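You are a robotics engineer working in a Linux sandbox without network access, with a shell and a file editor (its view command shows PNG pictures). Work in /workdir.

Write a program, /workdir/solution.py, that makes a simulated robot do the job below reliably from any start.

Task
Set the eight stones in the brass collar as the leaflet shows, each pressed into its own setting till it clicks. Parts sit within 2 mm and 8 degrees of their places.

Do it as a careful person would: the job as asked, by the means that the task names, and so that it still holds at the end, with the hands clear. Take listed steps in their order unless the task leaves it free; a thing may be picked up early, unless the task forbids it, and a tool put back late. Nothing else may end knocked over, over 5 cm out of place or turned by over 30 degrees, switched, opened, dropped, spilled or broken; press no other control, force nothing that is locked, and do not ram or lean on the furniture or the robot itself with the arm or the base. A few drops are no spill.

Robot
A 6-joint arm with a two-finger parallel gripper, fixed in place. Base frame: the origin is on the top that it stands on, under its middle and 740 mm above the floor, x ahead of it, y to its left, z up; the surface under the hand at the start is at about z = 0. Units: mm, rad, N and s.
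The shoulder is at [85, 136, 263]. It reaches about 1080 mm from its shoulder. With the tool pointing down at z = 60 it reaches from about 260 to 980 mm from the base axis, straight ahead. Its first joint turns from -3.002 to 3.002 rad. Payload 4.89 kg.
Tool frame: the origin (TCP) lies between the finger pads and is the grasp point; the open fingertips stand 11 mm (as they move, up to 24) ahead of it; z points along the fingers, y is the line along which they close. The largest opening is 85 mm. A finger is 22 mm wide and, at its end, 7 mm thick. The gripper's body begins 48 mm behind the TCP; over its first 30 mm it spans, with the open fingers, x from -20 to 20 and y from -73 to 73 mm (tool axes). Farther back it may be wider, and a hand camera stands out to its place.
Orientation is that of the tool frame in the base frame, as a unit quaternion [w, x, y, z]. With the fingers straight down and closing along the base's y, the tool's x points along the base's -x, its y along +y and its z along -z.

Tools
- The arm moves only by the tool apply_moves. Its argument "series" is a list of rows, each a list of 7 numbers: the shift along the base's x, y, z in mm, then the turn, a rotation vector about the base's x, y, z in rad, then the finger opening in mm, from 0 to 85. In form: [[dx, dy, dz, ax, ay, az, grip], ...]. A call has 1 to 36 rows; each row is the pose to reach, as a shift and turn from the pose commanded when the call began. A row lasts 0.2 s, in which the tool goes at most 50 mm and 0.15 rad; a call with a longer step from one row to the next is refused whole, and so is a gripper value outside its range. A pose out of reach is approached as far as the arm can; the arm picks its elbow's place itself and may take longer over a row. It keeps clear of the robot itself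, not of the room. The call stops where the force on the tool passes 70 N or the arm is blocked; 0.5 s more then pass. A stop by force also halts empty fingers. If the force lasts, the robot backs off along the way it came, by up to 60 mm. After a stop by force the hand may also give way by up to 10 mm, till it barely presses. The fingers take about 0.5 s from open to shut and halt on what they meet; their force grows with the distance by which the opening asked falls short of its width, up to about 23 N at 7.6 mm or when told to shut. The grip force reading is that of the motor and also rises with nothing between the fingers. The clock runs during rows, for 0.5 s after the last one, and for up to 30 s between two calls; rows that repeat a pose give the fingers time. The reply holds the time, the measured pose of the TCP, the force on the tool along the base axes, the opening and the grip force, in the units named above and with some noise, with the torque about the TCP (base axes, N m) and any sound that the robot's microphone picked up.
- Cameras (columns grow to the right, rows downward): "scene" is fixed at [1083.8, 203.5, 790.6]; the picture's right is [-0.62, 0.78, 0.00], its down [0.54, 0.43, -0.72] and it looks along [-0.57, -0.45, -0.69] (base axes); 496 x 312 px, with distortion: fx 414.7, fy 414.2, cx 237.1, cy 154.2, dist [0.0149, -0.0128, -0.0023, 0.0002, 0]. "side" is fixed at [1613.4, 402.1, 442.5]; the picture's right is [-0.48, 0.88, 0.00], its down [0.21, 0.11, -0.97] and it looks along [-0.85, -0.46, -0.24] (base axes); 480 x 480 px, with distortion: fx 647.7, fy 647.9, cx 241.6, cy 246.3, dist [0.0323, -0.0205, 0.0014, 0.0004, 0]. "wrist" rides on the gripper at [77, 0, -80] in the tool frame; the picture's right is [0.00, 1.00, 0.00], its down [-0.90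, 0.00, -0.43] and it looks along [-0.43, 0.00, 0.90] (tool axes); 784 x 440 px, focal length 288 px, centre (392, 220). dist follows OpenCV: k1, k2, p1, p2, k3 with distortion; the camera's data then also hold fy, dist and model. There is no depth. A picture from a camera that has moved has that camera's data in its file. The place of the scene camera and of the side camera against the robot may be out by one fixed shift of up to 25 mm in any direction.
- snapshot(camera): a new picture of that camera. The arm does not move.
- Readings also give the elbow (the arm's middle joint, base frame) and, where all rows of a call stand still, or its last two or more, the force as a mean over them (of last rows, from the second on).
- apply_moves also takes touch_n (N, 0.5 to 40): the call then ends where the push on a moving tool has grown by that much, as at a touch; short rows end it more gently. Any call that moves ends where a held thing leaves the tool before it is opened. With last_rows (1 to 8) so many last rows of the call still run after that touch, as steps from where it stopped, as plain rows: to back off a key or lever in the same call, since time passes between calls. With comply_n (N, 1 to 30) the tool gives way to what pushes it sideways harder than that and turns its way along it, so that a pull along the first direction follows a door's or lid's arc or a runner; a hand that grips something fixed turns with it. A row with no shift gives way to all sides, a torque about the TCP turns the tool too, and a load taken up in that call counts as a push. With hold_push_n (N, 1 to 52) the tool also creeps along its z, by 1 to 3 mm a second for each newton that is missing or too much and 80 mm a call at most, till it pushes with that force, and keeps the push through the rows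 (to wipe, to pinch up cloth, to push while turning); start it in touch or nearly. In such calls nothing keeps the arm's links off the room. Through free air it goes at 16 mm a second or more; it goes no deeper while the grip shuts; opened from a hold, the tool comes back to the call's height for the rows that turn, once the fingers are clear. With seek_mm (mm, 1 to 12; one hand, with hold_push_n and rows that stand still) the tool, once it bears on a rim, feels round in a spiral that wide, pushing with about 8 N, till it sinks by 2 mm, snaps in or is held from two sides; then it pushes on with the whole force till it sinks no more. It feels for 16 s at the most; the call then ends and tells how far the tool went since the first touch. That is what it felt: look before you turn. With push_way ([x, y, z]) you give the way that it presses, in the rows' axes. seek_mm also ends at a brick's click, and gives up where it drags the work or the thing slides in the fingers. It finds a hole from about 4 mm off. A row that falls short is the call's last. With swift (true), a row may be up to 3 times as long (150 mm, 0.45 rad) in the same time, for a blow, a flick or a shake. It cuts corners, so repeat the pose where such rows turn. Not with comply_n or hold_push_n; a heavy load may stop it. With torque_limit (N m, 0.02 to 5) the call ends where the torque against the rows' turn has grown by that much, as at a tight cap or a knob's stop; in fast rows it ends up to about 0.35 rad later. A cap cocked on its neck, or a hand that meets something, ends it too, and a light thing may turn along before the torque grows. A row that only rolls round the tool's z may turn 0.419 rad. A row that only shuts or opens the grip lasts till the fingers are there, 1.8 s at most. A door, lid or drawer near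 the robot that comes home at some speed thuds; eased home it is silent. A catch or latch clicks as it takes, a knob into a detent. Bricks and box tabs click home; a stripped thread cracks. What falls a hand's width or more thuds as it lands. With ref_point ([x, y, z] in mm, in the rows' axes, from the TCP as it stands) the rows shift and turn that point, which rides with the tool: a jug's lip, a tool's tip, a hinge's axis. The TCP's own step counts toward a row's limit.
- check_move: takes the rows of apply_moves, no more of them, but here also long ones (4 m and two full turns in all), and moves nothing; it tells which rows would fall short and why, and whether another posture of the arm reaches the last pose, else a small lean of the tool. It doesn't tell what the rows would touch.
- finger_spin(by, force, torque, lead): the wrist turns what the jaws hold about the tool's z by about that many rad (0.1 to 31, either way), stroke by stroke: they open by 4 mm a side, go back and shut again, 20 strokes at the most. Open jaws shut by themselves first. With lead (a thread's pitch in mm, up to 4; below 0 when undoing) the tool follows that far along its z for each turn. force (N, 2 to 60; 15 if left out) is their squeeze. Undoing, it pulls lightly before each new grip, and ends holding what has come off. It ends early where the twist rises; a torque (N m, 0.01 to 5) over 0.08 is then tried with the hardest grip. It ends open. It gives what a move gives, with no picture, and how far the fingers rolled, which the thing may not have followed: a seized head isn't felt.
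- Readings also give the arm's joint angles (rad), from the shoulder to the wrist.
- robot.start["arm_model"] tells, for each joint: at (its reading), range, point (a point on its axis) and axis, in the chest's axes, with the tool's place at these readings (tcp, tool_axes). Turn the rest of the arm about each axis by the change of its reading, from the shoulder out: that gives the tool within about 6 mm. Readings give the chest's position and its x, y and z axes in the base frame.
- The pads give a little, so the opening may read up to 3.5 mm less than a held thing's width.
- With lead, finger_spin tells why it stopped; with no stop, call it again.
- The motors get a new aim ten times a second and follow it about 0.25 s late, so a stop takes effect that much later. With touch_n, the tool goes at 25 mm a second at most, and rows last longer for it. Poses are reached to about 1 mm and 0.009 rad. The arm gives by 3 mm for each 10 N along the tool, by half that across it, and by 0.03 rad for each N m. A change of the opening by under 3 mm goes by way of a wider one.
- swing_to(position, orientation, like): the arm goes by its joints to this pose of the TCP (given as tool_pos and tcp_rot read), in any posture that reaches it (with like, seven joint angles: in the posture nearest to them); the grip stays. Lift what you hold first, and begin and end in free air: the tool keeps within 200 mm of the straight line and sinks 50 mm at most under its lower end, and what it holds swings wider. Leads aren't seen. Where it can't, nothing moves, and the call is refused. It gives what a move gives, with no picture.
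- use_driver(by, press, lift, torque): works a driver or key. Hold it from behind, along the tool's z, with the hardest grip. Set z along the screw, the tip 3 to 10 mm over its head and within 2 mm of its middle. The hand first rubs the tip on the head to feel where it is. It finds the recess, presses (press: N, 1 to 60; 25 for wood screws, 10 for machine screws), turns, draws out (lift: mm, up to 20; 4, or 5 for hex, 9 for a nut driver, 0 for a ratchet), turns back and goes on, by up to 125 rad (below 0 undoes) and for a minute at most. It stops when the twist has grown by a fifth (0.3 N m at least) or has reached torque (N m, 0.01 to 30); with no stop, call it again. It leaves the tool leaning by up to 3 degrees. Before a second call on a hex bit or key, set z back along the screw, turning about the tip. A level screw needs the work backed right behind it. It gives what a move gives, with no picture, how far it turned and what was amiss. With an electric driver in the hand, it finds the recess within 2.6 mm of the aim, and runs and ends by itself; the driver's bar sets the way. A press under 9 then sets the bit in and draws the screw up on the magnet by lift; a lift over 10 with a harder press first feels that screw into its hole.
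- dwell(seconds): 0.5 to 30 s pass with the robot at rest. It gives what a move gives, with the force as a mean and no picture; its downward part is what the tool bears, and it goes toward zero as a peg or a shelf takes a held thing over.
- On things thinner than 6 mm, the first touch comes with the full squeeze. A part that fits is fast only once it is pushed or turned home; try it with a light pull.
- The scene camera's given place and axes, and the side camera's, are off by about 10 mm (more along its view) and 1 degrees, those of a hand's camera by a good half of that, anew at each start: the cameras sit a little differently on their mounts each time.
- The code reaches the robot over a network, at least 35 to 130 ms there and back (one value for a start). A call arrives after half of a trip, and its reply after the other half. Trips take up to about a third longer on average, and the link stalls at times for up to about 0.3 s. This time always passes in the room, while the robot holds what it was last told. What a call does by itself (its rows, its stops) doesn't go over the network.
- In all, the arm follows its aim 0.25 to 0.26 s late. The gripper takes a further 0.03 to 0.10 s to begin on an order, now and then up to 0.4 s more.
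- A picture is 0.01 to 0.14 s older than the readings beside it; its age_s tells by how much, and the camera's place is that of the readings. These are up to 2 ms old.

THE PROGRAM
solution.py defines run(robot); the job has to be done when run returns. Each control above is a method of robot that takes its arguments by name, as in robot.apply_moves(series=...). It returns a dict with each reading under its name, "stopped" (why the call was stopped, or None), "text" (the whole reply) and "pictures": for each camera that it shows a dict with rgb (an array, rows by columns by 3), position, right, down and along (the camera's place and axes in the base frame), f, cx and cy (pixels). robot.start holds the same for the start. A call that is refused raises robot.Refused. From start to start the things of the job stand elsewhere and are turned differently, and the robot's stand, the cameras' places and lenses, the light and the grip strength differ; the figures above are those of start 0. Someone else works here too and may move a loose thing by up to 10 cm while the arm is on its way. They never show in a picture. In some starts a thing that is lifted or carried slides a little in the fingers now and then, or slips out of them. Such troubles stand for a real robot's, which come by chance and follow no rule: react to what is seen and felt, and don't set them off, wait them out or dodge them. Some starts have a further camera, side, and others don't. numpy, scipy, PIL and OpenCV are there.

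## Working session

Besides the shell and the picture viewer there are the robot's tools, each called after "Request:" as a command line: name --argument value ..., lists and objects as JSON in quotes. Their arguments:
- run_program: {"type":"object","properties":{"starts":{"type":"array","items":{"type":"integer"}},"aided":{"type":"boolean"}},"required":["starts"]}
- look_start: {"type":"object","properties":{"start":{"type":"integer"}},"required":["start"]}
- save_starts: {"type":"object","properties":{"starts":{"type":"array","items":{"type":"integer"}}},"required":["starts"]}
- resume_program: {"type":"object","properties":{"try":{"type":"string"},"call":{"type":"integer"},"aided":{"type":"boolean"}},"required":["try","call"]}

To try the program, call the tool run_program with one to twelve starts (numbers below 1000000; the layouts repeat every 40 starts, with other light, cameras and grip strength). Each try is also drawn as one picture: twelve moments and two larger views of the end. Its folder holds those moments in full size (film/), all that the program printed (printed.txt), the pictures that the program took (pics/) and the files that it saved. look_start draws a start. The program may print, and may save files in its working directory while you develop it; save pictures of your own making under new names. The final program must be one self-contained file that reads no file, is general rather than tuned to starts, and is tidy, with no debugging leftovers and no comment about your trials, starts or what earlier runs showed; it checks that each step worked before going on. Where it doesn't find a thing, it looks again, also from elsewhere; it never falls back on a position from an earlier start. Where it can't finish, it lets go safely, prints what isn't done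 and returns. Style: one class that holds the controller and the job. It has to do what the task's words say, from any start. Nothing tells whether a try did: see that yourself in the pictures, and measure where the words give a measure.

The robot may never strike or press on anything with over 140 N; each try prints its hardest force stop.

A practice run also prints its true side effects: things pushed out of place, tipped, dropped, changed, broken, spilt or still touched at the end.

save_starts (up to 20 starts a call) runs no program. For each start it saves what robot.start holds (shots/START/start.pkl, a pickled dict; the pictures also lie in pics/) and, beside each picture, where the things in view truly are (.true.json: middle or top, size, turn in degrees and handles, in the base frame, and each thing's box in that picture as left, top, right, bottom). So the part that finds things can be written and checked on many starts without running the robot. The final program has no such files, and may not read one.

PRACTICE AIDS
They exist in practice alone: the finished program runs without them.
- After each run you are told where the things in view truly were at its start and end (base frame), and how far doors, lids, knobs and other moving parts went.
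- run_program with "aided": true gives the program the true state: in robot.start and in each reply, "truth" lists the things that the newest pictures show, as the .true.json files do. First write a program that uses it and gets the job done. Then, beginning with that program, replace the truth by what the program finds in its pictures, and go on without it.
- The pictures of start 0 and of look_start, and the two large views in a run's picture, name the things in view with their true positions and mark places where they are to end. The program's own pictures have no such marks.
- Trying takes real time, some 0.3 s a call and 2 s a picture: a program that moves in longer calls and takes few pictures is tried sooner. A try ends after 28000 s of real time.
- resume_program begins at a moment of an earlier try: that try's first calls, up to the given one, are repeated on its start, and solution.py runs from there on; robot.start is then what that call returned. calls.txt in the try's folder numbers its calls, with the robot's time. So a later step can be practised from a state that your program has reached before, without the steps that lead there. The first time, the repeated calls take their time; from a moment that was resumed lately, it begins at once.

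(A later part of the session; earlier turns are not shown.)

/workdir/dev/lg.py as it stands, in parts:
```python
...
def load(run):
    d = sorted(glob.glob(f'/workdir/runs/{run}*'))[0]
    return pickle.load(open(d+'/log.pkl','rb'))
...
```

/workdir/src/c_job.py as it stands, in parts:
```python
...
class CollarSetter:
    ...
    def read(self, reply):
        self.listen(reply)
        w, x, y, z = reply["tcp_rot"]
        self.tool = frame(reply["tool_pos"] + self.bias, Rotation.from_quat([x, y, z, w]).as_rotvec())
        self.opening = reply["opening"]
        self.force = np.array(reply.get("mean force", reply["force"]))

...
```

```bash
cd /workdir && sed -n 360,700p src/c_job.py; cat src/d_debug.py; cat src/build.sh; cat dev/lg.py dev/sm.sh
```

```text
                inside = ((points[..., :2] - setting.place) @ sides.T <= (outline * sides).sum(1) + 0.5).all(-1)
                height = np.where(inside, SEAT_Z + STONE_HEIGHT, height)
        return height

    def clutter(self, places, stone):
        """Height of what stands round a loose stone: the leaflet, and the rims and stones that its views show."""
        solid = apply(stone.pose, STONES[stone.kind].solid)
        floor = solid[:, 2].min()
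        board = apply(self.board, list(product(*[(-half, half) for half in BOARD_HALF], (0, WALL_Z))))
        own = [view.hand | cover(view, [solid], 3) for view in stone.views]
        rims = carve(stone.views, map(rim_mask, stone.views),
                     [hidden | cover(view, [board], 2) for view, hidden in zip(stone.views, own)],
                     apply(frame((0, 0, TRAY_RIM_Z - 1)), places))
        others = carve(stone.views, map(stone_mask, stone.views), own, apply(frame((0, 0, floor + 6)), places))
        x, y, _ = np.moveaxis(apply(inv(self.leaflet), places), 2, 0)
        card = (np.abs(x) < self.leaflet_half) * (4 - y) / np.tan(LEAFLET_LEAN)
        return np.max([card, tidy_mask(rims, 0, 2) * TRAY_RIM_Z, floor + tidy_mask(others, 0, 4) * STONE_HEIGHT], 0)

    def ground(self, centre, stone=None):
        """Height maps round a place, each grown sideways by a margin."""
        places = grid(MAP_SPAN, MAP_STEP) + centre[:2]
        height = np.maximum(self.heights(places), self.clutter(places, stone) if stone else 0).astype(np.float32)
        maps = {margin: cv2.dilate(height, disc(margin / MAP_STEP)) for margin in (0.5, 1.5, 3.0)}
        return SimpleNamespace(centre=centre[:2], maps=maps)

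    @staticmethod
    def room(ground, points, dip=0.0):
        """The widest margin by which these points of the fingers clear the ground; 0 if they do not."""
        return max([margin for margin, heights in ground.maps.items()
                    if (points[:, 2] + dip > look_up(heights, MAP_STEP, points[:, :2] - ground.centre)).all()], default=0)

    def free_settings(self, kind):
        return [(setting, self.ground(self.seat(setting)[:3, 3])) for setting in self.settings
                if setting.kind == kind and not setting.done]

    def placings(self, kind, held, width, settings):
        """Ways to bring a stone so held into a free setting, as (cost, setting, turn, opening), best first."""
        stone, ways = STONES[kind], []
        for (setting, ground), k in product(settings, range(stone.symmetry)):
            turn = spun(2 * np.pi * k / stone.symmetry)
            tool = self.seat(setting) @ turn @ inv(held)
            if self.clearance(tool) < MARGIN or abs(posture(tool)[0][5]) > 2.9:
                continue
            for gap in (5.0, 3.0, 1.8):
                margin = self.room(ground, apply(tool, finger_points(width, width + 2 * gap)), 1.5)
                if margin:
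                    inward = unit(apply(self.collar, (0, 20, 0)) - self.seat(setting)[:3, 3]) @ tool[:3, 0]
                    ways.append((1 - inward + (5 - gap) + (3 - margin), setting, turn, width + 2 * gap))
                    break
        return sorted(ways, key=lambda way: way[0])

    def fit_fingers(self, ground, tool, width, shift):
        """The best of the small changes to a grasp that make room for the fingers."""
        options = []
        for along, higher in product((0, 3.5, -3.5, 7, -7), (0, 1.7)):
            if abs(shift + along) > 9:
                continue
            moved = tool @ frame((shift + along, 0, -higher))
            failed = sum(gap_between(moved, bad) < 12 and norm(turn_between(moved, bad)) < 0.35 for bad in self.bad_grasps)
            for gap in (4, 2.5, 1.5):
                margin = self.room(ground, apply(moved, finger_points(width, width + 2 * gap)))
                cost = (0.5 * abs(along) + 4 * higher + 1.2 * (4 - gap) + 1.5 * (3 - margin)
                        + 6 * (margin < 1) + 30 * (margin == 0) + 10 * failed)
                options.append(SimpleNamespace(tool=moved, opening=width + 2 * gap, cost=cost, cramped=margin == 0))
                if cost == 0:
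                    return options[-1]
        return min(options, key=lambda option: option.cost)

    def grasps(self, stone):
        """Ways to grip a stone. With one that is ready it can go straight into a setting."""
        model, options = STONES[stone.kind], []
        ground, settings = self.ground(stone.pose[:3, 3], stone), self.free_settings(stone.kind)
        bottom = apply(stone.pose, model.solid)[:, 2].min() - model.solid[:, 2].min()
        for grip in model.grips:
            girdle = stone.pose @ grip.pose
            if abs(girdle[2, 1]) > 0.25:
                continue
            plumb = np.arctan2(-girdle[2, 0], -girdle[2, 2])
            back = frame((0, 0, np.clip(girdle[2, 3] - bottom - GRIP_HEIGHT, 0.5, 5) - tip_ahead(grip.width)))
            ways = []
            if grip.square and tilt_of(stone.pose) < 0.02:
                ways = self.placings(stone.kind, inv(grip.pose @ back), grip.width, settings)
            for lean in LEANS:
                tool = girdle @ frame(turn=(0, plumb + lean, 0)) @ back
                if self.clearance(tool) < MARGIN - 8:
                    continue
                grasp = self.fit_fingers(ground, tool, grip.width, np.clip(25 * lean, -8.5, 8.5))
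                grasp.grip, grasp.ready = grip, bool(ways) and lean == 0
                askew = (plumb + lean + 2) % (2 * np.pi) - 2
                grasp.cost += ((ways[0][0] if grasp.ready else 12) + 2 * (not grip.square) + 10 * grip.skew
                               + 6 * abs(lean) + 15 * max(askew - 0.9, -0.6 - askew, 0) + 20 * abs(girdle[2, 1])
                               + 0.5 * norm(turn_between(self.aim, tool)))
                if self.clearance(grasp.tool) >= MARGIN:
                    options.append(grasp)
        return options

    # ------------------------------------------------------------------------------ handling

    def approach(self, stone):
        """Brings the open fingers over a stone and measures it from there. Returns the grasp, if there is one."""
        def below(grasp):
            return gap_between(grasp.tool, self.aim) < 9 and norm(turn_between(self.aim, grasp.tool)) < 0.15

        for loyalty in (0, 5, 15, 100):
            for grasp in sorted(self.grasps(stone), key=lambda grasp: grasp.cost - loyalty * below(grasp))[:40]:
                if loyalty and below(grasp):
                    return grasp
                if self.travel(raised(grasp.tool, 24), grasp.tool, grasp.opening + 6):
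                    break
            else:
                break
            stone.views.append(self.look())
            stone.pose, quality = refit_stone(stone.kind, stone.views, stone.pose)
            if quality < 0.2:
                self.note_stones(stone.views[-1], [stone.kind])
                raise RuntimeError(f"the {stone.kind} stone is no longer where it was")
        return None

    def pick(self, stone, grasp):
        self.bad_grasps.append(grasp.tool)
        self.grip = grasp.opening
        over = raised(grasp.tool, 13)
        self.move(over)
        self.settle(over, (0.6, 0.6, 1.5))
        self.move(raised(self.aim, grasp.tool[2, 3] - self.tool[2, 3] + 0.5), pace=4, touch_n=4)
        if self.tool[2, 3] > grasp.tool[2, 3] + 2.5:
            raise RuntimeError(f"the fingers met something beside the {stone.kind} stone")
        self.settle(grasp.tool, (1.2, 1.2, 0.45))
        before = self.tool
        self.set_grip(0)
        narrowest = min(grip.width for grip in STONES[stone.kind].grips)
        if not narrowest - 3.5 < self.opening < grasp.grip.width + 3 or self.tool[2, 3] > before[2, 3] + 1.5:
            raise RuntimeError(f"the grip on the {stone.kind} stone failed")
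        pose = inv(grasp.tool) @ stone.pose
        pose[[0, 2], 3] = (inv(self.tool) @ stone.pose)[[0, 2], 3]
        self.held = SimpleNamespace(kind=stone.kind, pose=pose, width=grasp.grip.width)
        self.forget(stone.kind, stone.pose[:3, 3], 20)
        self.move(raised(self.aim, 12), pace=6)
        self.bad_grasps = []

    def drag(self, stone):
        """Draws a stone that cannot be gripped into the open, with the shut fingertips on its top."""
        solid = apply(stone.pose, STONES[stone.kind].solid)
        top = np.r_[solid[:, :2].mean(0), solid[:, 2].max()]
        low = self.ground(top, stone).maps[0.5] < solid[:, 2].min() + 1
        free = (cv2.distanceTransform(low.astype(np.uint8), cv2.DIST_L2, 5) * MAP_STEP).clip(0, 35)
        home = unit(self.board[:2, 3] - top[:2])
        ways = sorted(ellipse(1, 1)[::2], key=lambda way: -look_up(free, MAP_STEP, np.outer((5, 14, 25), way)).sum()
                      - 8 * way @ home)
        yaw = yaw_of(self.aim @ TOOL_DOWN)
        for way, lean, turn in product(ways[:4], LEANS + (0.9,), sorted(np.arange(-5, 7) * np.pi / 6, key=abs)):
            tool = tool_pose(top, yaw + turn, lean) @ frame((11 * np.sign(lean), 0, -tip_ahead(0)))
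            shift = frame((*(25 * way), -0.7))
            if self.clearance(shift @ tool) >= MARGIN and self.travel(raised(tool, 10), tool, 0.0):
                break
        else:
            raise RuntimeError(f"the {stone.kind} stone is out of reach")
        self.settle(raised(tool, 10), (1, 1, 2))
        if self.move(raised(self.aim, -14), pace=2, touch_n=3):
            self.move(shift @ self.aim, pace=3)
            self.note(stone.kind, apply(shift, top))
        self.move(raised(self.aim, 14), pace=6)

    def let_go(self, opening):
        """Opens the fingers and lifts them off the stone."""
        held, self.held = self.held, None
        self.note(held.kind, apply(self.tool @ held.pose, (0, 0, STONE_HEIGHT / 2)))
        self.set_grip(opening)
        self.move(raised(self.aim, 16), pace=6)

    def put_aside(self):
        """Lays the held stone on the neck form, as upright as the arm can, to be gripped afresh."""
        held = self.held
        places = [apply(self.board, (x, -45, NECK_Z)) for x in (0, 32, -32)]
        place = max(places, key=lambda p: min([norm((spot.place - p)[:2]) for spot in self.spots] + [45]))
        askew = (np.arctan2(held.pose[0, 2], -held.pose[2, 2]) + 2) % (2 * np.pi) - 2
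        yaw = yaw_of(self.aim @ TOOL_DOWN)
        leans = sorted([*np.arange(-0.7, 1.21, 0.1), np.clip(askew, -0.7, 1.2)], key=lambda lean: abs(lean - askew))
        for lean, turn in product(leans, sorted(np.arange(-11, 13) * np.pi / 12, key=abs)):
            tool = tool_pose((0, 0, 0), yaw + turn, lean)
            middle = apply(tool @ held.pose, (0, 0, STONE_HEIGHT / 2))
            tool[:3, 3] = place - (*middle[:2], self.lowest(tool))
            if self.travel(raised(tool, 10), tool):
                self.move(raised(self.aim, -16), pace=3, touch_n=3)
                return self.let_go(max(self.opening, held.width) + 10)
        raise RuntimeError("there is no way to the neck form")

    def check_hold(self, view):
        """Measures the held stone again; tells whether it still sits in the fingers as it was gripped."""
        held, sigma = self.held, (2, 1, 0.01, 1e-3, 1e-3, 0.05)
        pose, quality = fit_stone(held.kind, [view], view.tool @ held.pose, sigma, (6, 3, 2), view.tool)
        pose = inv(view.tool) @ pose
        moved = norm((pose - held.pose)[:3, 3])
        held.pose = pose
        return quality > 0.35 and moved < 1.5

    def insert(self):
        """Lowers the held stone into a setting and lets go. Returns the setting, or None if it still holds it."""
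        held = self.held
        for _, setting, turn, opening in self.placings(held.kind, held.pose, held.width, self.free_settings(held.kind)):
            home = self.seat(setting) @ turn @ inv(held.pose)
            if self.travel(raised(home, 9), home):
                break
        else:
            return None
        for _ in range(2):
            view = self.look()
            if not self.check_hold(view):
                return None
            self.track_collar(view, [apply(view.tool @ held.pose, STONES[held.kind].solid)])
            home = self.seat(setting) @ turn @ inv(held.pose)
            self.move(raised(home, 6.5))
            self.settle(raised(home, 6.5), (0.5, 0.5, 1.5), 2)
            clicks = self.clicks
            while self.clicks <= clicks and self.force[2] < 4.5 and self.aim[2, 3] > home[2, 3] - 4:
                self.steer(home, 1.0, 0.5 * (self.tool[2, 3] > home[2, 3] + 2))
            setting.done = self.clicks > clicks
            if setting.done or self.tool[2, 3] < home[2, 3] + 2.2:
                self.let_go(opening)
                return setting
            self.move(raised(self.aim, home[2, 3] + 9 - self.aim[2, 3]), pace=4)
        return None

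    def press(self, setting):
        """Presses on a stone with the shut fingers. It is set if it clicks, or has clicked and is still down."""
        top = apply(self.seat(setting), (0, 0, STONE_HEIGHT + tip_ahead(0)))
        yaw = yaw_of(self.aim @ TOOL_DOWN)
        for tool in (tool_pose(top, yaw + turn) for turn in (0, 0.8, -0.8, 1.6, -1.6, np.pi)):
            if self.travel(raised(tool, 12), tool, 0.0):
                break
        else:
            raise RuntimeError(f"there is no way to press on the {setting.kind} stone")
        clicks = self.clicks
        self.move(raised(tool, 3), pace=4, touch_n=4)
        while self.clicks <= clicks and self.force[2] < 9 and self.aim[2, 3] > tool[2, 3] - 6:
            self.steer(tool, 1.0, 0.5 * (self.force[2] < 1.5))
        setting.done = self.clicks > clicks or (setting.done and abs(self.tool[2, 3] - tool[2, 3]) < 1.2)
        setting.pressed = not setting.done
        self.move(raised(self.aim, 14), pace=5)
        if not setting.done:
            self.note(setting.kind, self.seat(setting)[:3, 3])

    def count_set(self):
        return sum(setting.done for setting in self.settings)

    def press_popped(self, last):
        """Presses the set stones, from the last one outward, until each pop has been made good by a click."""
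        for setting in sorted(self.settings, key=lambda setting: norm(np.subtract(setting.place, last.place))):
            if setting.done and self.clicks < self.count_set():
                self.press(setting)
        self.clicks = self.count_set()

    def set_stone(self, kind):
        """One try at bringing a stone of this kind a step nearer to being set."""
        stone = self.locate(kind)
        setting = next((setting for setting in self.settings if setting.kind == kind and not setting.done
                        and gap_between(stone.pose, self.seat(setting)) < 2.5 and tilt_of(stone.pose) < 0.35), None)
        if setting is None or setting.pressed:
            grasp = self.approach(stone)
            stuck = grasp is None or grasp.cramped or len(self.bad_grasps) % 3 == 2
            self.dragged = grasp is None or (stuck and setting is None and not self.dragged)
            if self.dragged:
                return self.drag(stone)
            self.pick(stone, grasp)
            setting = self.insert() if grasp.ready else None
            if setting is None:
                return self.put_aside()
        else:
            setting.done = self.clicks > self.count_set()
        if not setting.done:
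            self.press(setting)
        if not setting.done:
            raise RuntimeError(f"the {kind} stone did not click")
        self.forget(kind, self.seat(setting)[:3, 3], 20)
        self.press_popped(setting)

    def check_collar(self):
        """Looks over the collar, and presses any stone that may not be in place."""
        view = self.look_at(apply(self.collar, (0, 30, 0)), 230)
        for setting in self.settings:
            core = apply(self.seat(setting), STONES[setting.kind].solid * (0.8, 0.8, 0.3) + (0, 0, 8))
            shown = view and (colour_cue(view, setting.kind)[cover(view, [core])] > 0).mean() > 0.4
            if setting.done and not shown:
                self.press(setting)
        self.press_popped(self.settings[-1])

    def recover(self):
        """After a step has failed: no stone in the fingers, and the fingers off whatever they touch."""
        if self.held and self.opening < 8:
            self.note(self.held.kind, self.tool[:3, 3] * (1, 1, 0))
            self.held = None
        if not self.held and self.grip < self.opening - 5:
            self.set_grip(self.opening + 5)
        self.move(raised(self.aim, max(0, CARRY_Z + 2 - self.lowest(self.aim))), pace=10)
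        if self.held:
            self.put_aside()

    def attempt(self, step, *arguments):
        """Runs a step; if it fails, says so and gets the hand free. Tells whether it worked."""
        try:
            step(*arguments)
            return True
        except (RuntimeError, self.robot.Refused) as trouble:
            print(f"Trouble: {trouble}")
        for _ in range(3):
            try:
                self.recover()
                break
            except (RuntimeError, self.robot.Refused) as trouble:
                print(f"Trouble while getting the hand free: {trouble}")
        return False

    def prepare(self):
        self.calibrate(self.find_board())
        self.find_leaflet_and_stones()

    def withdraw(self):
        self.move(raised(self.aim, max(0, 130 - self.aim[2, 3])))

    def missing(self):
        return [setting.kind for setting in self.settings if not setting.done]

    def run(self):
        if any(self.attempt(self.prepare) for _ in range(3)):
            tries = {kind: TRIES * len(stone.places) for kind, stone in STONES.items()}
            while kind := next((kind for kind in self.missing() if tries[kind]), None):
                tries[kind] -= 1
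                if self.attempt(self.set_stone, kind) and not self.missing():
                    self.attempt(self.check_collar)
        self.attempt(self.withdraw)
        print(f"Not set: {', '.join(self.missing())}" if self.missing() else "All eight stones are set.")


def run(robot):
    CollarSetter(robot).run()


# ---- development only
import time, pickle, functools, traceback
np.set_printoptions(suppress=True, linewidth=220, precision=2)
LOG = []
def P(T): return f"[{T[0,3]:.1f} {T[1,3]:.1f} {T[2,3]:.1f} yaw {np.degrees(yaw_of(T)):.1f} tilt {np.degrees(tilt_of(T)):.1f}]"
_fit, _refit, _measure, FITS = fit_stone, refit_stone, measure_stone, []
def fit_stone(kind, views, pose, sigma, *a, **k):
    r = _fit(kind, views, pose, sigma, *a, **k); FITS.append(r); return r
def refit_stone(kind, views, pose):
    n = len(FITS); r = _refit(kind, views, pose); LOG[-1]['fit'] = (kind, r[0])
    print(f"      refit {kind} n={len(views)} {P(r[0])} q {r[1]:.2f}  (free tilt {np.degrees(tilt_of(FITS[n][0])):.1f} q {FITS[n][1]:.2f})"); return r
def measure_stone(kind, views, place, floors):
    FITS.clear(); t0 = time.process_time(); r = _measure(kind, views, place, floors)
    best = [max([q for p, q in FITS[:len(STONES[kind].rests)] if lo <= tilt_of(p) < hi] + [0]) for lo, hi in ((0, .8), (.8, 2.2), (2.2, 4))]
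    print(f"      MEASURE {kind} up {best[0]:.2f} side {best[1]:.2f} over {best[2]:.2f} {time.process_time()-t0:.1f}s"); return r
class Dbg(CollarSetter):
    t = 0; n = 0; truth = None
    def listen(self, reply):
        self.t = reply.get('t', self.t); self.truth = reply.get('truth', self.truth)
        if reply.get('heard') or reply.get('stopped'): print(f"   t={self.t} heard {reply.get('heard')} stop {(reply.get('stopped') or '')[:60]} z {reply['tool_pos'][2]} F {reply['force']} op {reply['opening']}")
        return super().listen(reply)
    def look(self):
        v = super().look(); self.n += 1
        LOG.append(dict(t=self.t, rgb=cv2.imencode('.png', v.rgb.astype(np.uint8))[1], given=v.given, lens=v.lens, opening=self.opening, mount=self.mount, collar=self.collar, board=self.board, leaflet=self.leaflet, caller=traceback.extract_stack()[-2].name + '/' + traceback.extract_stack()[-3].name,
                        held=self.held and (self.held.kind, self.held.pose.copy()), done=[s.done for s in self.settings], truth=self.truth, bias=self.bias))
        print(f"    look #{self.n-1} t={self.t} {LOG[-1]['caller']} tool {self.tool[:3,3]}")
        return v
    def steer(self, goal, *a):
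        super().steer(goal, *a); print(f"        steer off {(self.tool-goal)[:3,3]} aim {(self.aim-goal)[:3,3]} F {self.force}")
    def calibrate(self, v):
        super().calibrate(v); print('mount', self.mount[:3,3], turn_between(np.eye(4), self.mount)*1000, 'collar', P(self.collar))
    def find_leaflet_and_stones(self):
        super().find_leaflet_and_stones(); print('leaflet', P(self.leaflet), self.leaflet_half, P(inv(self.board)@self.leaflet), [(s.kind, s.place[:2].round().tolist(), round(float(s.trust),2)) for s in self.spots])
    def track_collar(self, v, *a):
        old = self.collar; super().track_collar(v, *a); print(f"      collar {P(self.collar)} moved", [ (apply(self.collar,p)-apply(old,p))[:2].round(1).tolist() for p in ((0,70),(70,-5),(-70,-5))])
    def grasps(self, stone):
        t0 = time.process_time(); r = super().grasps(stone)
        if r: g = min(r, key=lambda g: g.cost); print(f"      grasps {len(r)} best cost {g.cost:.1f} ready {g.ready} open {g.opening-g.grip.width:.1f} lean {np.degrees(np.pi-tilt_of(g.tool)):.0f} {time.process_time()-t0:.1f}s")
        return r
    def ground(self, centre, stone=None):
        g = super().ground(centre, stone)
        if stone: LOG[-1]['ground'] = (g.centre, g.maps[0.5].astype(np.float16), stone.kind, stone.pose)
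        return g
    def pick(self, stone, g):
        print(f"   t={self.t} PICK cost {g.cost:.1f} ready {g.ready} cramped {g.cramped} lean {np.degrees(np.pi-tilt_of(g.tool)):.0f} tilt {np.degrees(tilt_of(stone.pose)):.0f}")
        super().pick(stone, g); print(f"   t={self.t} held {self.held.pose[:3,3]} op {self.opening} width {self.held.width:.1f}")
    def check_hold(self, v):
        old = self.held.pose; r = super().check_hold(v); print(f"      HOLD {self.held.kind} {r} moved {(self.held.pose-old)[:3,3]} turn {np.degrees(turn_between(old, self.held.pose)[2]):.1f} q {FITS[-1][1]:.2f}"); return r
    def press(self, s):
        super().press(s); print(f"   t={self.t} PRESS {s.kind} -> {s.done}")
    def drag(self, s):
        print(f"   t={self.t} DRAG"); super().drag(s)
    def put_aside(self):
        print(f"   t={self.t} ASIDE"); super().put_aside(); print(f"      aside lean {np.degrees(np.pi-tilt_of(self.tool)):.0f}")
    def set_stone(self, kind):
        print(f"== t={self.t} {kind} clicks {self.clicks}"); super().set_stone(kind)
def run(robot):
    d = Dbg(robot)
    try: d.run()
    finally:
        print('END t', d.t, 'clicks', d.clicks, 'looks', d.n)
        pickle.dump(LOG, open('log.pkl', 'wb'))
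#!/bin/sh
cd /workdir/src
if [ "$1" = final ]; then cat a_model.py b_vision.py c_job.py > ../solution.py; else cat a_model.py b_vision.py c_job.py d_debug.py $1 > ../solution.py; fi
python -m py_compile ../solution.py && rm -rf ../__pycache__
"""helpers to view logged looks"""
import pickle, sys, glob, numpy as np, cv2
exec(open('/workdir/src/a_model.py').read()+open('/workdir/src/b_vision.py').read()+open('/workdir/src/c_job.py').read())
def load(run):
    d = sorted(glob.glob(f'/workdir/runs/{run}*'))[0]
    return pickle.load(open(d+'/log.pkl','rb'))
def view_of(e):
    g = e['given']
    pic = dict(rgb=e['rgb'] if e['rgb'].ndim==3 else cv2.imdecode(e['rgb'],1), f=e['lens'][0,0], cx=e['lens'][0,2], cy=e['lens'][1,2], position=g[:3,3], right=g[:3,0], down=g[:3,1], along=g[:3,2])
    return make_view(pic, e['mount'], e['opening'])
def crop(v, point, half=60, z=4, marks=()):
    c = project(v, np.array(point,float)[None])[0]
    M = np.array([[z,0,half*z-z*c[0]],[0,z,half*z-z*c[1]]])
    im = cv2.warpAffine(v.rgb.astype(np.uint8), M, (2*half*z,2*half*z), flags=cv2.INTER_CUBIC)
    for pts,col in marks:
        for p in pts:
            q = (p-c)*z+half*z
            cv2.circle(im,(int(round(q[0])),int(round(q[1]))),1,col,-1)
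    return im
def outline_px(v, kind, pose):
    w,_ = silhouette(v, apply(pose, STONES[kind].solid))
    return project(v, apply(pose, w@STONES[kind].solid))
def sheet(ims, cols, path, labels=None):
    ims=[i.copy() for i in ims]
    if labels:
        for i,l in zip(ims,labels): cv2.putText(i,str(l),(4,16),0,0.55,(255,255,255),2); cv2.putText(i,str(l),(4,16),0,0.55,(0,0,0),1)
    while len(ims)%cols: ims.append(np.zeros_like(ims[0]))
    cv2.imwrite(path, np.vstack([np.hstack(ims[i:i+cols]) for i in range(0,len(ims),cols)])[...,::-1])
#!/bin/sh
# summary of a run
grep -v "steer\|look #\|grasps " $1/printed.txt | cut -c1-${2:-150}
```

```bash
cd /workdir && ls -la runs/013_start0 runs/013_start13 runs/012_start0 | head -50; sh dev/sm.sh runs/013_start13 | head -120
```

```text
runs/012_start0:
total 173784
drwxr-xr-x  4 agent agent      4096 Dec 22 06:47 .
drwxr-xr-x 14 agent agent      4096 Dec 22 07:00 ..
-rw-r--r--  1 agent agent     36736 Jan  1  1970 calls.txt
drwxr-xr-x  2 agent agent      4096 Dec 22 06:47 film
-rw-r--r--  1 agent agent   1644917 Jan  1  1970 film.png
-rw-r--r--  1 agent agent 176100833 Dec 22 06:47 log.pkl
drwxr-xr-x  2 agent agent     12288 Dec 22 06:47 pics
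-rw-r--r--  1 agent agent     73215 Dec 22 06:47 printed.txt
-rw-r--r--  1 agent agent     61514 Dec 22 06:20 solution.py

runs/013_start0:
total 42240
drwxr-xr-x  4 agent agent     4096 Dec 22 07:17 .
drwxr-xr-x 14 agent agent     4096 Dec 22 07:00 ..
-rw-r--r--  1 agent agent    17248 Jan  1  1970 calls.txt
drwxr-xr-x  2 agent agent     4096 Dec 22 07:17 film
-rw-r--r--  1 agent agent  1641260 Jan  1  1970 film.png
-rw-r--r--  1 agent agent 41462385 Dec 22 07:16 log.pkl
drwxr-xr-x  2 agent agent    12288 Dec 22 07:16 pics
-rw-r--r--  1 agent agent    26102 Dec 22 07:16 printed.txt
-rw-r--r--  1 agent agent    69147 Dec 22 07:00 solution.py

runs/013_start13:
total 418676
drwxr-xr-x  4 agent agent      4096 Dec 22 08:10 .
drwxr-xr-x 14 agent agent      4096 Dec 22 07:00 ..
-rw-r--r--  1 agent agent    105870 Jan  1  1970 calls.txt
drwxr-xr-x  2 agent agent      4096 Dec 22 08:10 film
-rw-r--r--  1 agent agent   1509718 Jan  1  1970 film.png
-rw-r--r--  1 agent agent 426799183 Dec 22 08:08 log.pkl
drwxr-xr-x  2 agent agent     69632 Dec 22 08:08 pics
-rw-r--r--  1 agent agent    137022 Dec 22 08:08 printed.txt
-rw-r--r--  1 agent agent     69147 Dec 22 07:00 solution.py
mount [-5.01  0.77 10.1 ] [ -1.94  -0.66 -17.59] collar [500.3 -252.1 16.1 yaw 1.1 tilt 0.0]
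leaflet [471.8 -434.7 -0.3 yaw -1.9 tilt 0.0] 215.0 [-32.0 -182.0 0.0 yaw -3.0 tilt 0.0] [('turquoise', [687.0, -34.0], 0.71), ('amber', [277.0, -254.
== t=46.5 turquoise clicks 0
      refit turquoise n=2 [690.4 -38.3 0.2 yaw 69.0 tilt 0.0] q 0.20  (free tilt 5.0 q 0.30)
      MEASURE turquoise up 0.39 side 0.34 over 0.38 0.3s
      refit turquoise n=2 [690.7 -38.6 -0.8 yaw 68.5 tilt 7.7] q 0.33  (free tilt 7.7 q 0.33)
      MEASURE turquoise up 0.37 side 0.38 over 0.38 0.4s
      refit turquoise n=3 [690.1 -37.9 0.6 yaw 67.7 tilt 0.0] q 0.19  (free tilt 0.3 q 0.20)
Trouble: the turquoise stone is no longer where it was
== t=65.7 turquoise clicks 0
      refit turquoise n=2 [690.5 -36.8 0.9 yaw 62.4 tilt 9.7] q 0.28  (free tilt 9.7 q 0.28)
      MEASURE turquoise up 0.44 side 0.30 over 0.50 0.4s
      refit turquoise n=3 [690.0 -38.7 0.3 yaw 69.5 tilt 0.0] q 0.13  (free tilt 1.4 q 0.12)
Trouble: the turquoise stone is no longer where it was
== t=76.8 turquoise clicks 0
      refit turquoise n=2 [690.4 -38.0 0.1 yaw 69.5 tilt 5.7] q 0.40  (free tilt 5.7 q 0.40)
      MEASURE turquoise up 0.51 side 0.26 over 0.51 0.3s
      refit turquoise n=3 [690.9 -38.0 -0.3 yaw 68.0 tilt 0.0] q 0.32  (free tilt 1.3 q 0.33)
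   t=87.0 PICK cost 0.0 ready True cramped False lean 0 tilt 0
   t=93.2 held [-0.29  0.   27.9 ] op 29.8 width 29.6
      HOLD turquoise True moved [ 0.07  1.02 -0.  ] turn 2.5 q 0.78
      collar [500.1 -252.3 16.1 yaw 1.1 tilt 0.0] moved [[-0.2, -0.2], [-0.2, -0.1], [-0.2, -0.2]]
   t=106.2 heard snap stop  z 44.6 F [0.4, -0.4, 0.9] op 29.7
== t=108.8 amber clicks 1
      refit amber n=2 [274.9 -254.0 12.6 yaw 5.1 tilt 162.3] q 0.48  (free tilt 162.3 q 0.48)
      MEASURE amber up 0.31 side 0.27 over 0.47 0.7s
      refit amber n=3 [274.7 -253.7 13.8 yaw 1.1 tilt 174.8] q 0.16  (free tilt 174.8 q 0.16)
Trouble: the amber stone is no longer where it was
== t=121.8 amber clicks 1
      refit amber n=2 [274.4 -254.3 3.6 yaw 174.9 tilt 0.0] q 0.30  (free tilt 13.8 q 0.31)
      MEASURE amber up 0.34 side 0.30 over 0.48 0.7s
      refit amber n=3 [274.7 -254.1 3.2 yaw 177.3 tilt 0.0] q 0.29  (free tilt 5.2 q 0.34)
   t=130.4 PICK cost 0.0 ready True cramped False lean 0 tilt 0
   t=135.6 held [-3.76  0.   28.42] op 21.5 width 21.7
      HOLD amber True moved [-0.47  0.73 -0.  ] turn 0.1 q 0.68
      collar [500.7 -252.3 16.1 yaw 1.1 tilt 0.0] moved [[0.6, -0.0], [0.6, -0.1], [0.6, 0.0]]
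   t=163.5 heard snap stop  z 53.4 F [0.2, 0.0, 0.9] op 0.0
   t=164.7 PRESS amber -> True
== t=164.7 coral clicks 2
      refit coral n=2 [631.2 -301.0 -0.4 yaw 9.7 tilt 0.0] q 0.30  (free tilt 9.6 q 0.33)
      MEASURE coral up 0.50 side 0.32 over 0.48 0.2s
      refit coral n=3 [631.0 -300.5 -0.3 yaw 9.5 tilt 0.0] q 0.31  (free tilt 4.1 q 0.30)
   t=173.5 PICK cost 0.1 ready True cramped False lean 0 tilt 0
   t=181.3 held [ 0.21  0.   28.41] op 24.1 width 23.6
   t=184.3 heard None stop stopped in row 8: the held thing left the tool; the commande z 67.0 F [0.3, -1.4, 0.1] op 0.0
Trouble: stopped in row 8: the held thing left the tool
== t=185.1 coral clicks 2
      refit coral n=2 [601.8 -286.0 21.1 yaw 36.1 tilt 0.0] q 0.19  (free tilt 3.8 q 0.34)
      MEASURE coral up 0.30 side 0.29 over 0.28 0.2s
      refit coral n=2 [608.1 -290.2 20.7 yaw 66.1 tilt 80.8] q 0.32  (free tilt 80.8 q 0.32)
      MEASURE coral up 0.18 side 0.33 over 0.23 0.2s
      refit coral n=3 [608.2 -290.1 21.3 yaw 65.7 tilt 81.3] q 0.22  (free tilt 81.3 q 0.22)
   t=197.3 DRAG
   t=201.6 heard None stop stopped in row 8: the force on the tool changed by as much a z 58.5 F [-1.0, -0.5, 1.4] op 0.0
== t=205.2 coral clicks 2
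      refit coral n=2 [603.0 -286.0 19.8 yaw -23.1 tilt 0.0] q 0.26  (free tilt 10.6 q 0.18)
      MEASURE coral up 0.18 side 0.31 over 0.19 0.2s
      refit coral n=3 [602.9 -286.1 19.6 yaw -25.0 tilt 0.0] q 0.28  (free tilt 1.8 q 0.29)
   t=214.4 PICK cost 0.1 ready True cramped False lean 0 tilt 0
   t=221.3 held [-0.31  0.   27.95] op 23.9 width 23.6
      HOLD coral True moved [-0.01  0.99 -0.  ] turn -0.5 q 0.60
      collar [500.7 -252.3 16.1 yaw 1.2 tilt 0.0] moved [[-0.1, -0.0], [0.1, 0.2], [0.1, -0.2]]
   t=235.2 heard snap stop  z 44.9 F [0.0, 1.1, -0.6] op 23.9
== t=238.0 coral clicks 3
      refit coral n=2 [336.8 -362.2 0.6 yaw 46.3 tilt 0.0] q 0.26  (free tilt 6.8 q 0.27)
      MEASURE coral up 0.21 side 0.31 over 0.20 0.2s
      refit coral n=3 [336.8 -362.4 1.1 yaw 58.5 tilt 0.0] q 0.23  (free tilt 3.5 q 0.29)
      refit coral n=4 [336.8 -362.4 0.8 yaw 58.7 tilt 0.0] q 0.28  (free tilt 2.5 q 0.29)
   t=250.3 PICK cost 0.1 ready True cramped False lean 0 tilt 0
   t=258.8 held [-0.87  0.   28.62] op 23.9 width 23.6
   t=262.6 heard None stop stopped in row 12: the held thing left the tool; the command z 66.5 F [0.5, -0.1, -0.3] op 0.0
Trouble: stopped in row 12: the held thing left the tool
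== t=263.4 coral clicks 3
      refit coral n=2 [434.2 -318.1 19.5 yaw -7.9 tilt 9.0] q 0.46  (free tilt 9.0 q 0.46)
      MEASURE coral up 0.39 side 0.23 over 0.38 0.2s
      refit coral n=3 [434.5 -318.4 19.5 yaw -11.6 tilt 21.5] q 0.29  (free tilt 21.5 q 0.29)
   t=274.1 PICK cost 15.2 ready False cramped False lean 4 tilt 22
   t=281.2 held [-5.57  0.   23.86] op 24.9 width 23.6
   t=281.2 ASIDE
   t=285.7 heard None stop stopped in row 5: the force on the tool changed by as much a z 47.2 F [0.0, 0.1, 1.8] op 24.9
      aside lean 21
== t=288.4 coral clicks 3
      refit coral n=2 [501.8 -296.7 21.3 yaw -8.1 tilt 0.0] q 0.21  (free tilt 4.7 q 0.24)
      MEASURE coral up 0.38 side 0.26 over 0.38 0.2s
      refit coral n=2 [501.4 -296.7 21.7 yaw -9.1 tilt 0.0] q 0.26  (free tilt 9.3 q 0.21)
      MEASURE coral up 0.28 side 0.31 over 0.27 0.2s
      refit coral n=3 [501.5 -296.0 21.6 yaw -10.5 tilt 0.0] q 0.20  (free tilt 3.0 q 0.16)
   t=301.0 PICK cost 0.1 ready True cramped False lean 0 tilt 0
   t=308.4 held [ 0.21 -0.   27.67] op 24.1 width 23.6
      HOLD coral True moved [-0.11  0.59 -0.  ] turn -2.1 q 0.81
      collar [500.8 -252.0 16.1 yaw 1.2 tilt 0.0] moved [[0.1, 0.4], [0.1, 0.3], [0.1, 0.4]]
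      HOLD coral True moved [-0.09  0.27 -0.  ] turn -0.9 q 0.87
      collar [500.5 -252.0 16.1 yaw 1.2 tilt 0.0] moved [[-0.2, -0.1], [-0.2, -0.0], [-0.2, -0.1]]
   t=328.5 ASIDE
   t=332.9 heard None stop stopped in row 4: the force on the tool changed by as much a z 49.2 F [0.2, -0.7, 0.5] op 24.1
      aside lean 0
== t=335.5 coral clicks 3
      refit coral n=2 [502.0 -298.0 21.0 yaw 21.5 tilt 0.0] q 0.22  (free tilt 10.0 q 0.24)
      MEASURE coral up 0.20 side 0.34 over 0.18 0.2s
      refit coral n=2 [500.7 -297.7 22.2 yaw 55.0 tilt 0.0] q 0.32  (free tilt 3.1 q 0.36)
      MEASURE coral up 0.18 side 0.28 over 0.20 0.2s
      refit coral n=3 [500.7 -297.6 21.8 yaw 58.6 tilt 0.0] q 0.26  (free tilt 3.6 q 0.36)
   t=347.5 PICK cost 0.1 ready True cramped False lean 0 tilt 0
   t=353.6 held [ 0.4   0.   28.15] op 24.1 width 23.6
   t=355.6 heard None stop stopped in row 3: the held thing left the tool; the commande z 66.9 F [-0.4, 0.4, 0.3] op 0.1
Trouble: stopped in row 3: the held thing left the tool
== t=356.4 coral clicks 3
      refit coral n=2 [501.4 -297.6 21.1 yaw 19.5 tilt 0.0] q 0.19  (free tilt 7.2 q 0.14)
      MEASURE coral up 0.26 side 0.27 over 0.24 0.2s
      refit coral n=2 [501.0 -298.6 21.0 yaw 0.7 tilt 0.0] q 0.23  (free tilt 3.6 q 0.23)
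      MEASURE coral up 0.22 side 0.24 over 0.17 0.2s
      refit coral n=2 [500.8 -298.5 21.6 yaw 0.4 tilt 0.0] q 0.26  (free tilt 2.4 q 0.23)
      MEASURE coral up 0.22 side 0.32 over 0.22 0.2s
      refit coral n=3 [501.0 -297.8 21.6 yaw -1.1 tilt 0.0] q 0.23  (free tilt 4.9 q 0.24)
   t=374.4 PICK cost 0.1 ready True cramped False lean 0 tilt 0
   t=381.6 held [ 0.63  0.   28.63] op 24.2 width 23.6
      HOLD coral True moved [ 0.24  0.37 -0.  ] turn -1.4 q 0.68
      collar [500.7 -252.2 16.1 yaw 1.2 tilt 0.0] moved [[0.2, -0.2], [0.2, -0.2], [0.2, -0.2]]
      HOLD coral True moved [-0.12  0.4  -0.  ] turn -0.8 q 0.72
      collar [500.8 -252.1 16.1 yaw 1.2 tilt 0.0] moved [[0.1, 0.1], [0.1, 0.1], [0.1, 0.1]]
```

```bash
cd /workdir && sh dev/sm.sh runs/013_start0 | head -100; grep -n mount runs/012_start0/printed.txt runs/011_start0/printed.txt runs/010_start0/printed.txt | head
```

```text
mount [ 1.87  0.45 -1.95] [  1.55   1.54 -11.47] collar [450.3 -302.0 16.4 yaw 0.5 tilt 0.0]
leaflet [356.3 -512.9 0.0 yaw 5.0 tilt 0.0] 215.0 [-96.0 -210.0 0.0 yaw 4.5 tilt 0.0] [('lapis', [887.0, -266.0], 0.62), ('turquoise', [657.0, -91.0],
== t=45.1 turquoise clicks 0
      refit turquoise n=2 [658.2 -92.9 0.4 yaw 126.0 tilt 7.9] q 0.50  (free tilt 7.9 q 0.50)
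      MEASURE turquoise up 0.59 side 0.22 over 0.58 0.3s
      refit turquoise n=3 [657.4 -92.4 0.5 yaw 126.2 tilt 0.0] q 0.29  (free tilt 5.0 q 0.37)
      refit turquoise n=4 [657.5 -92.5 0.2 yaw 126.2 tilt 0.0] q 0.26  (free tilt 1.2 q 0.28)
   t=62.5 PICK cost 0.0 ready True cramped False lean 0 tilt 0
   t=70.0 held [-0.05 -0.   27.42] op 29.9 width 29.6
      HOLD turquoise True moved [0.04 0.49 0.  ] turn 5.1 q 0.73
      collar [449.9 -302.1 16.4 yaw 0.5 tilt 0.0] moved [[-0.4, -0.1], [-0.5, -0.1], [-0.5, -0.0]]
   t=80.6 heard snap stop  z 44.8 F [-0.2, -0.2, -1.7] op 29.7
== t=83.6 amber clicks 1
      refit amber n=2 [181.2 -47.2 0.5 yaw -80.7 tilt 0.0] q 0.76  (free tilt 3.2 q 0.78)
      MEASURE amber up 0.78 side 0.41 over 0.77 0.7s
      refit amber n=3 [181.2 -46.8 0.2 yaw -83.2 tilt 0.0] q 0.57  (free tilt 5.5 q 0.61)
   t=109.5 DRAG
   t=114.4 heard None stop stopped in row 8: the force on the tool changed by as much a z 38.1 F [0.4, 0.5, 0.1] op 0.0
== t=118.0 amber clicks 1
      refit amber n=2 [181.2 -48.2 0.9 yaw -92.8 tilt 0.0] q 0.69  (free tilt 2.1 q 0.69)
      MEASURE amber up 0.71 side 0.32 over 0.74 0.6s
      refit amber n=3 [181.2 -48.5 0.9 yaw -92.5 tilt 7.4] q 0.63  (free tilt 7.4 q 0.63)
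      refit amber n=4 [181.0 -48.3 0.7 yaw -93.4 tilt 7.0] q 0.51  (free tilt 7.0 q 0.51)
   t=145.2 PICK cost 38.3 ready False cramped False lean 42 tilt 7
   t=150.0 heard None stop stopped in row 4: the force on the tool changed by as much a z 31.6 F [0.5, 0.8, 1.0] op 30.2
Trouble: the fingers met something beside the amber stone
== t=151.3 amber clicks 1
      refit amber n=2 [181.1 -48.6 0.6 yaw -89.9 tilt 0.0] q 0.83  (free tilt 1.6 q 0.83)
      MEASURE amber up 0.84 side 0.37 over 0.84 0.7s
      refit amber n=3 [180.5 -49.1 0.2 yaw -92.3 tilt 8.2] q 0.61  (free tilt 8.2 q 0.61)
      refit amber n=4 [180.6 -48.7 0.2 yaw -94.2 tilt 8.9] q 0.50  (free tilt 8.9 q 0.50)
   t=174.7 DRAG
   t=181.5 heard None stop stopped in row 8: the force on the tool changed by as much a z 38.2 F [0.8, 0.0, 1.9] op 0.0
== t=185.1 amber clicks 1
Trouble: the arm fell short of its aim
== t=189.2 amber clicks 1
      refit amber n=2 [181.1 -48.3 0.7 yaw -95.3 tilt 0.0] q 0.58  (free tilt 1.3 q 0.63)
      MEASURE amber up 0.78 side 0.33 over 0.82 0.6s
      refit amber n=3 [180.7 -48.8 0.3 yaw -96.8 tilt 7.9] q 0.52  (free tilt 7.9 q 0.52)
      refit amber n=4 [180.8 -48.5 0.2 yaw -98.2 tilt 7.4] q 0.42  (free tilt 7.4 q 0.42)
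   t=222.9 PICK cost 40.9 ready False cramped False lean 42 tilt 7
   t=226.9 heard None stop stopped in row 4: the force on the tool changed by as much a z 28.9 F [0.3, 0.0, 0.3] op 29.5
   t=231.8 held [-13.36   0.89  25.6 ] op 22.3 width 21.9
   t=231.8 ASIDE
   t=238.4 heard None stop stopped in row 5: the force on the tool changed by as much a z 47.9 F [0.3, 0.1, 0.2] op 22.3
      aside lean 42
== t=241.0 amber clicks 1
      refit amber n=2 [451.6 -349.2 18.7 yaw -104.3 tilt 0.0] q 0.68  (free tilt 6.3 q 0.54)
      MEASURE amber up 0.68 side 0.34 over 0.64 0.6s
      refit amber n=3 [451.7 -348.9 19.1 yaw -102.7 tilt 0.0] q 0.34  (free tilt 3.7 q 0.51)
   t=248.4 PICK cost 0.0 ready True cramped False lean 0 tilt 0
   t=257.2 held [-3.76 -0.   27.7 ] op 21.5 width 21.7
      HOLD amber True moved [ 0.    0.31 -0.  ] turn -0.3 q 0.62
      collar [450.1 -301.7 16.4 yaw 0.4 tilt 0.0] moved [[0.4, 0.3], [0.2, 0.2], [0.2, 0.5]]
   t=280.4 heard snap stop  z 53.9 F [-0.1, -0.9, 0.0] op 0.1
   t=281.6 PRESS amber -> True
== t=281.6 coral clicks 2
      refit coral n=2 [316.0 -386.5 -0.5 yaw -4.7 tilt 0.0] q 0.64  (free tilt 2.2 q 0.73)
      MEASURE coral up 0.68 side 0.42 over 0.64 0.2s
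      refit coral n=3 [316.0 -386.5 -0.4 yaw -5.0 tilt 0.0] q 0.62  (free tilt 2.5 q 0.66)
   t=289.3 PICK cost 0.1 ready True cramped False lean 0 tilt 0
   t=296.8 held [-0.64  0.   27.75] op 23.9 width 23.6
      HOLD coral True moved [-0.07 -0.04 -0.  ] turn -0.8 q 0.69
      collar [450.0 -302.1 16.4 yaw 0.3 tilt 0.0] moved [[0.0, -0.3], [-0.1, -0.5], [-0.1, -0.2]]
   t=319.2 heard snap stop  z 53.4 F [0.1, 0.1, 0.5] op 0.0
   t=320.4 PRESS coral -> True
== t=320.4 coral clicks 3
      refit coral n=2 [580.6 -391.7 -0.2 yaw -9.7 tilt 5.5] q 0.67  (free tilt 5.5 q 0.67)
      MEASURE coral up 0.69 side 0.33 over 0.73 0.2s
      refit coral n=3 [580.3 -391.8 -0.0 yaw -10.6 tilt 0.0] q 0.33  (free tilt 3.8 q 0.36)
   t=330.0 PICK cost 0.1 ready True cramped False lean 0 tilt 0
   t=336.1 held [-0.24  0.   28.1 ] op 23.9 width 23.6
      HOLD coral True moved [-0.02  0.2  -0.  ] turn 0.5 q 0.86
      collar [449.9 -302.0 16.4 yaw 0.6 tilt 0.0] moved [[-0.5, 0.0], [-0.0, 0.4], [-0.0, -0.4]]
   t=352.1 heard snap stop  z 44.7 F [-2.2, 1.0, 4.9] op 23.9
== t=355.1 lapis clicks 4
      refit lapis n=2 [253.7 -437.6 -0.3 yaw 39.6 tilt 0.0] q 0.90  (free tilt 1.1 q 0.89)
      MEASURE lapis up 0.92 side 0.44 over 0.92 0.2s
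      refit lapis n=3 [253.7 -437.7 -0.2 yaw 39.5 tilt 0.0] q 0.82  (free tilt 0.5 q 0.83)
   t=370.0 PICK cost 0.2 ready True cramped False lean 0 tilt 0
   t=378.0 held [-0.18  0.   28.73] op 19.8 width 19.5
      HOLD lapis True moved [-0.11  0.11 -0.  ] turn -0.1 q 0.81
      collar [451.1 -301.6 16.4 yaw 0.7 tilt 0.0] moved [[1.0, 0.4], [1.1, 0.5], [1.1, 0.3]]
   t=395.3 heard snap stop  z 45.0 F [-2.8, -0.2, 4.0] op 19.8
== t=398.3 lapis clicks 5
      refit lapis n=2 [885.7 -266.7 1.0 yaw 28.9 tilt 0.0] q 0.57  (free tilt 1.0 q 0.56)
      MEASURE lapis up 0.72 side 0.37 over 0.56 0.2s
      refit lapis n=3 [885.6 -266.7 0.9 yaw 28.9 tilt 0.0] q 0.58  (free tilt 1.3 q 0.59)
   t=409.4 PICK cost 0.2 ready True cramped False lean 0 tilt 0
   t=418.9 held [ 0.49 -0.   28.03] op 20.1 width 19.5
   t=421.1 heard None stop stopped in row 4: the held thing left the tool; the commande z 67.4 F [-0.2, 0.3, 0.8] op 0.0
Trouble: stopped in row 4: the held thing left the tool
== t=421.8 lapis clicks 5
      refit lapis n=2 [842.6 -271.8 -0.3 yaw 25.9 tilt 0.0] q 0.39  (free tilt 6.3 q 0.46)
      MEASURE lapis up 0.44 side 0.39 over 0.43 0.2s
      refit lapis n=3 [842.7 -271.9 0.2 yaw 25.8 tilt 0.0] q 0.47  (free tilt 3.3 q 0.46)
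   t=431.5 PICK cost 0.2 ready True cramped False lean 0 tilt 0
   t=437.4 held [-0.27 -0.   28.3 ] op 20.2 width 19.5
   t=440.4 heard None stop stopped in row 8: the held thing left the tool; the commande z 66.4 F [-0.3, -0.1, 0.3] op 0.0
Trouble: stopped in row 8: the held thing left the tool
runs/012_start0/printed.txt:8:mount [ 2.13  0.38 -1.89] [ 1.42 -1.14 -4.72] collar [450.0 -302.0 16.5 yaw 0.1 tilt 0.0]
```

```bash
cd /workdir && df -h . | tail -1 && cat > dev/u1.py <<'EOF'
exec(open('/workdir/dev/lg.py').read())
L = load('013_start13')
pickle.dump(L[:140], open('/workdir/runs/013_start13/log.pkl','wb'))
for i,e in enumerate(L[:14]): print(i, e['caller'], e['given'][:3,3].round(1), e['bias'].round(2))
t = L[1]['truth']
print(type(t)); 
import json
for x in t: print(json.dumps(x)[:300])
EOF
python dev/u1.py; rm -rf runs/013_start13/pics runs/012_start0/pics; du -sh runs/*
```

```text
/dev/vda        252G  2.9G   79G   4% /
0 look_at/find_board [ 494.6 -206.3  346.3] [-0.13  0.16  0.28]
1 look_at/calibrate [ 505.1 -156.1  188.5] [-0.84  0.22  0.19]
2 look_at/calibrate [ 455.8 -211.1  168.4] [-0.22  0.37  0.28]
3 look_at/calibrate [ 493.  -266.3  187.1] [-0.46  0.29 -0.01]
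4 look_at/calibrate [ 548.3 -217.   168.4] [-0.63  0.34  0.24]
5 look_at/calibrate [ 528.8 -217.6  284.2] [-0.2   0.32  0.02]
6 look_at/calibrate [ 506.8 -205.8  206.3] [-0.45  0.09  0.08]
7 look_at/<genexpr> [ 706.  -207.3  409.7] [-0.26  0.2   0.06]
8 look_at/<genexpr> [ 336.2 -214.1  408.8] [-0.47  0.21 -0.05]
9 look_at/inspect [693.3  -3.5 179.9] [-0.43  0.31  0.3 ]
10 look_at/look_aslant [693.   92.2 151.5] [-0.33  0.22 -0.01]
11 look_at/inspect [695.6  -9.3 179.6] [-0.33  0.1  -0.09]
12 look_at/look_aslant [692.1  93.6 152.2] [-0.32  0.43  0.08]
13 approach/set_stone [614.2 -30.3 129.1] [-0.25  0.34  0.03]
<class 'list'>
{"name": "oval turquoise stone", "centre": [691.0, -39.0, 7.0], "size": [30.0, 40.0, 13.0], "yaw": 68.0, "tilt": 0, "foot_top_z": [0.0, 13.0]}
{"name": "teardrop amber stone", "centre": [274.0, -254.0, 11.0], "size": [22.0, 28.0, 13.0], "yaw": -3.0, "tilt": 0, "foot_top_z": [4.0, 17.0]}
{"name": "six-sided coral stone", "centre": [336.0, -362.0, 7.0], "size": [28.0, 24.0, 13.0], "yaw": 57.0, "tilt": 0, "foot_top_z": [0.0, 13.0]}
{"name": "six-sided coral stone", "centre": [632.0, -301.0, 7.0], "size": [28.0, 24.0, 13.0], "yaw": -171.0, "tilt": 0, "foot_top_z": [0.0, 13.0]}
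{"name": "square lapis stone", "centre": [500.0, -59.0, 7.0], "size": [25.0, 25.0, 13.0], "yaw": 66.0, "tilt": 0, "foot_top_z": [0.0, 13.0]}
{"name": "square lapis stone", "centre": [176.0, -92.0, 7.0], "size": [25.0, 25.0, 13.0], "yaw": 155.0, "tilt": 0, "foot_top_z": [0.0, 13.0]}
{"name": "round jade stone", "centre": [691.0, -349.0, 7.0], "size": [18.0, 18.0, 13.0], "yaw": 18.0, "tilt": 0, "foot_top_z": [0.0, 13.0]}
{"name": "round jade stone", "centre": [130.0, -310.0, 7.0], "size": [18.0, 18.0, 13.0], "yaw": 9.0, "tilt": 0, "foot_top_z": [0.0, 13.0]}
{"name": "brass collar", "centre": [500.0, -252.0, 17.0], "size": [179.0, 217.0, 7.0], "yaw": 180.0, "tilt": 0, "foot_top_z": [13.0, 21.0]}
{"name": "stone tray", "centre": [760.0, -240.0, 5.0], "size": [170.0, 150.0, 9.0], "yaw": -180.0, "tilt": 0, "foot_top_z": [0.0, 9.0]}
{"name": "stone tray", "centre": [249.0, -219.0, 5.0], "size": [170.0, 150.0, 9.0], "yaw": 180.0, "tilt": 0, "foot_top_z": [0.0, 9.0]}
{"name": "leaflet", "centre": [464.0, -525.0, 133.0], "size": [420.0, 193.0, 265.0], "yaw": 178.0, "tilt": 0, "foot_top_z": [0.0, 265.0]}
868K	runs/002_start1
18M	runs/004_start0
29M	runs/005_start0
77M	runs/006_start10
4.0M	runs/007_start10
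17M	runs/008_start0
52M	runs/009_start0
5.0M	runs/010_start0
32M	runs/011_start0
173M	runs/012_start0
81M	runs/013_start0
73M	runs/013_start13
```

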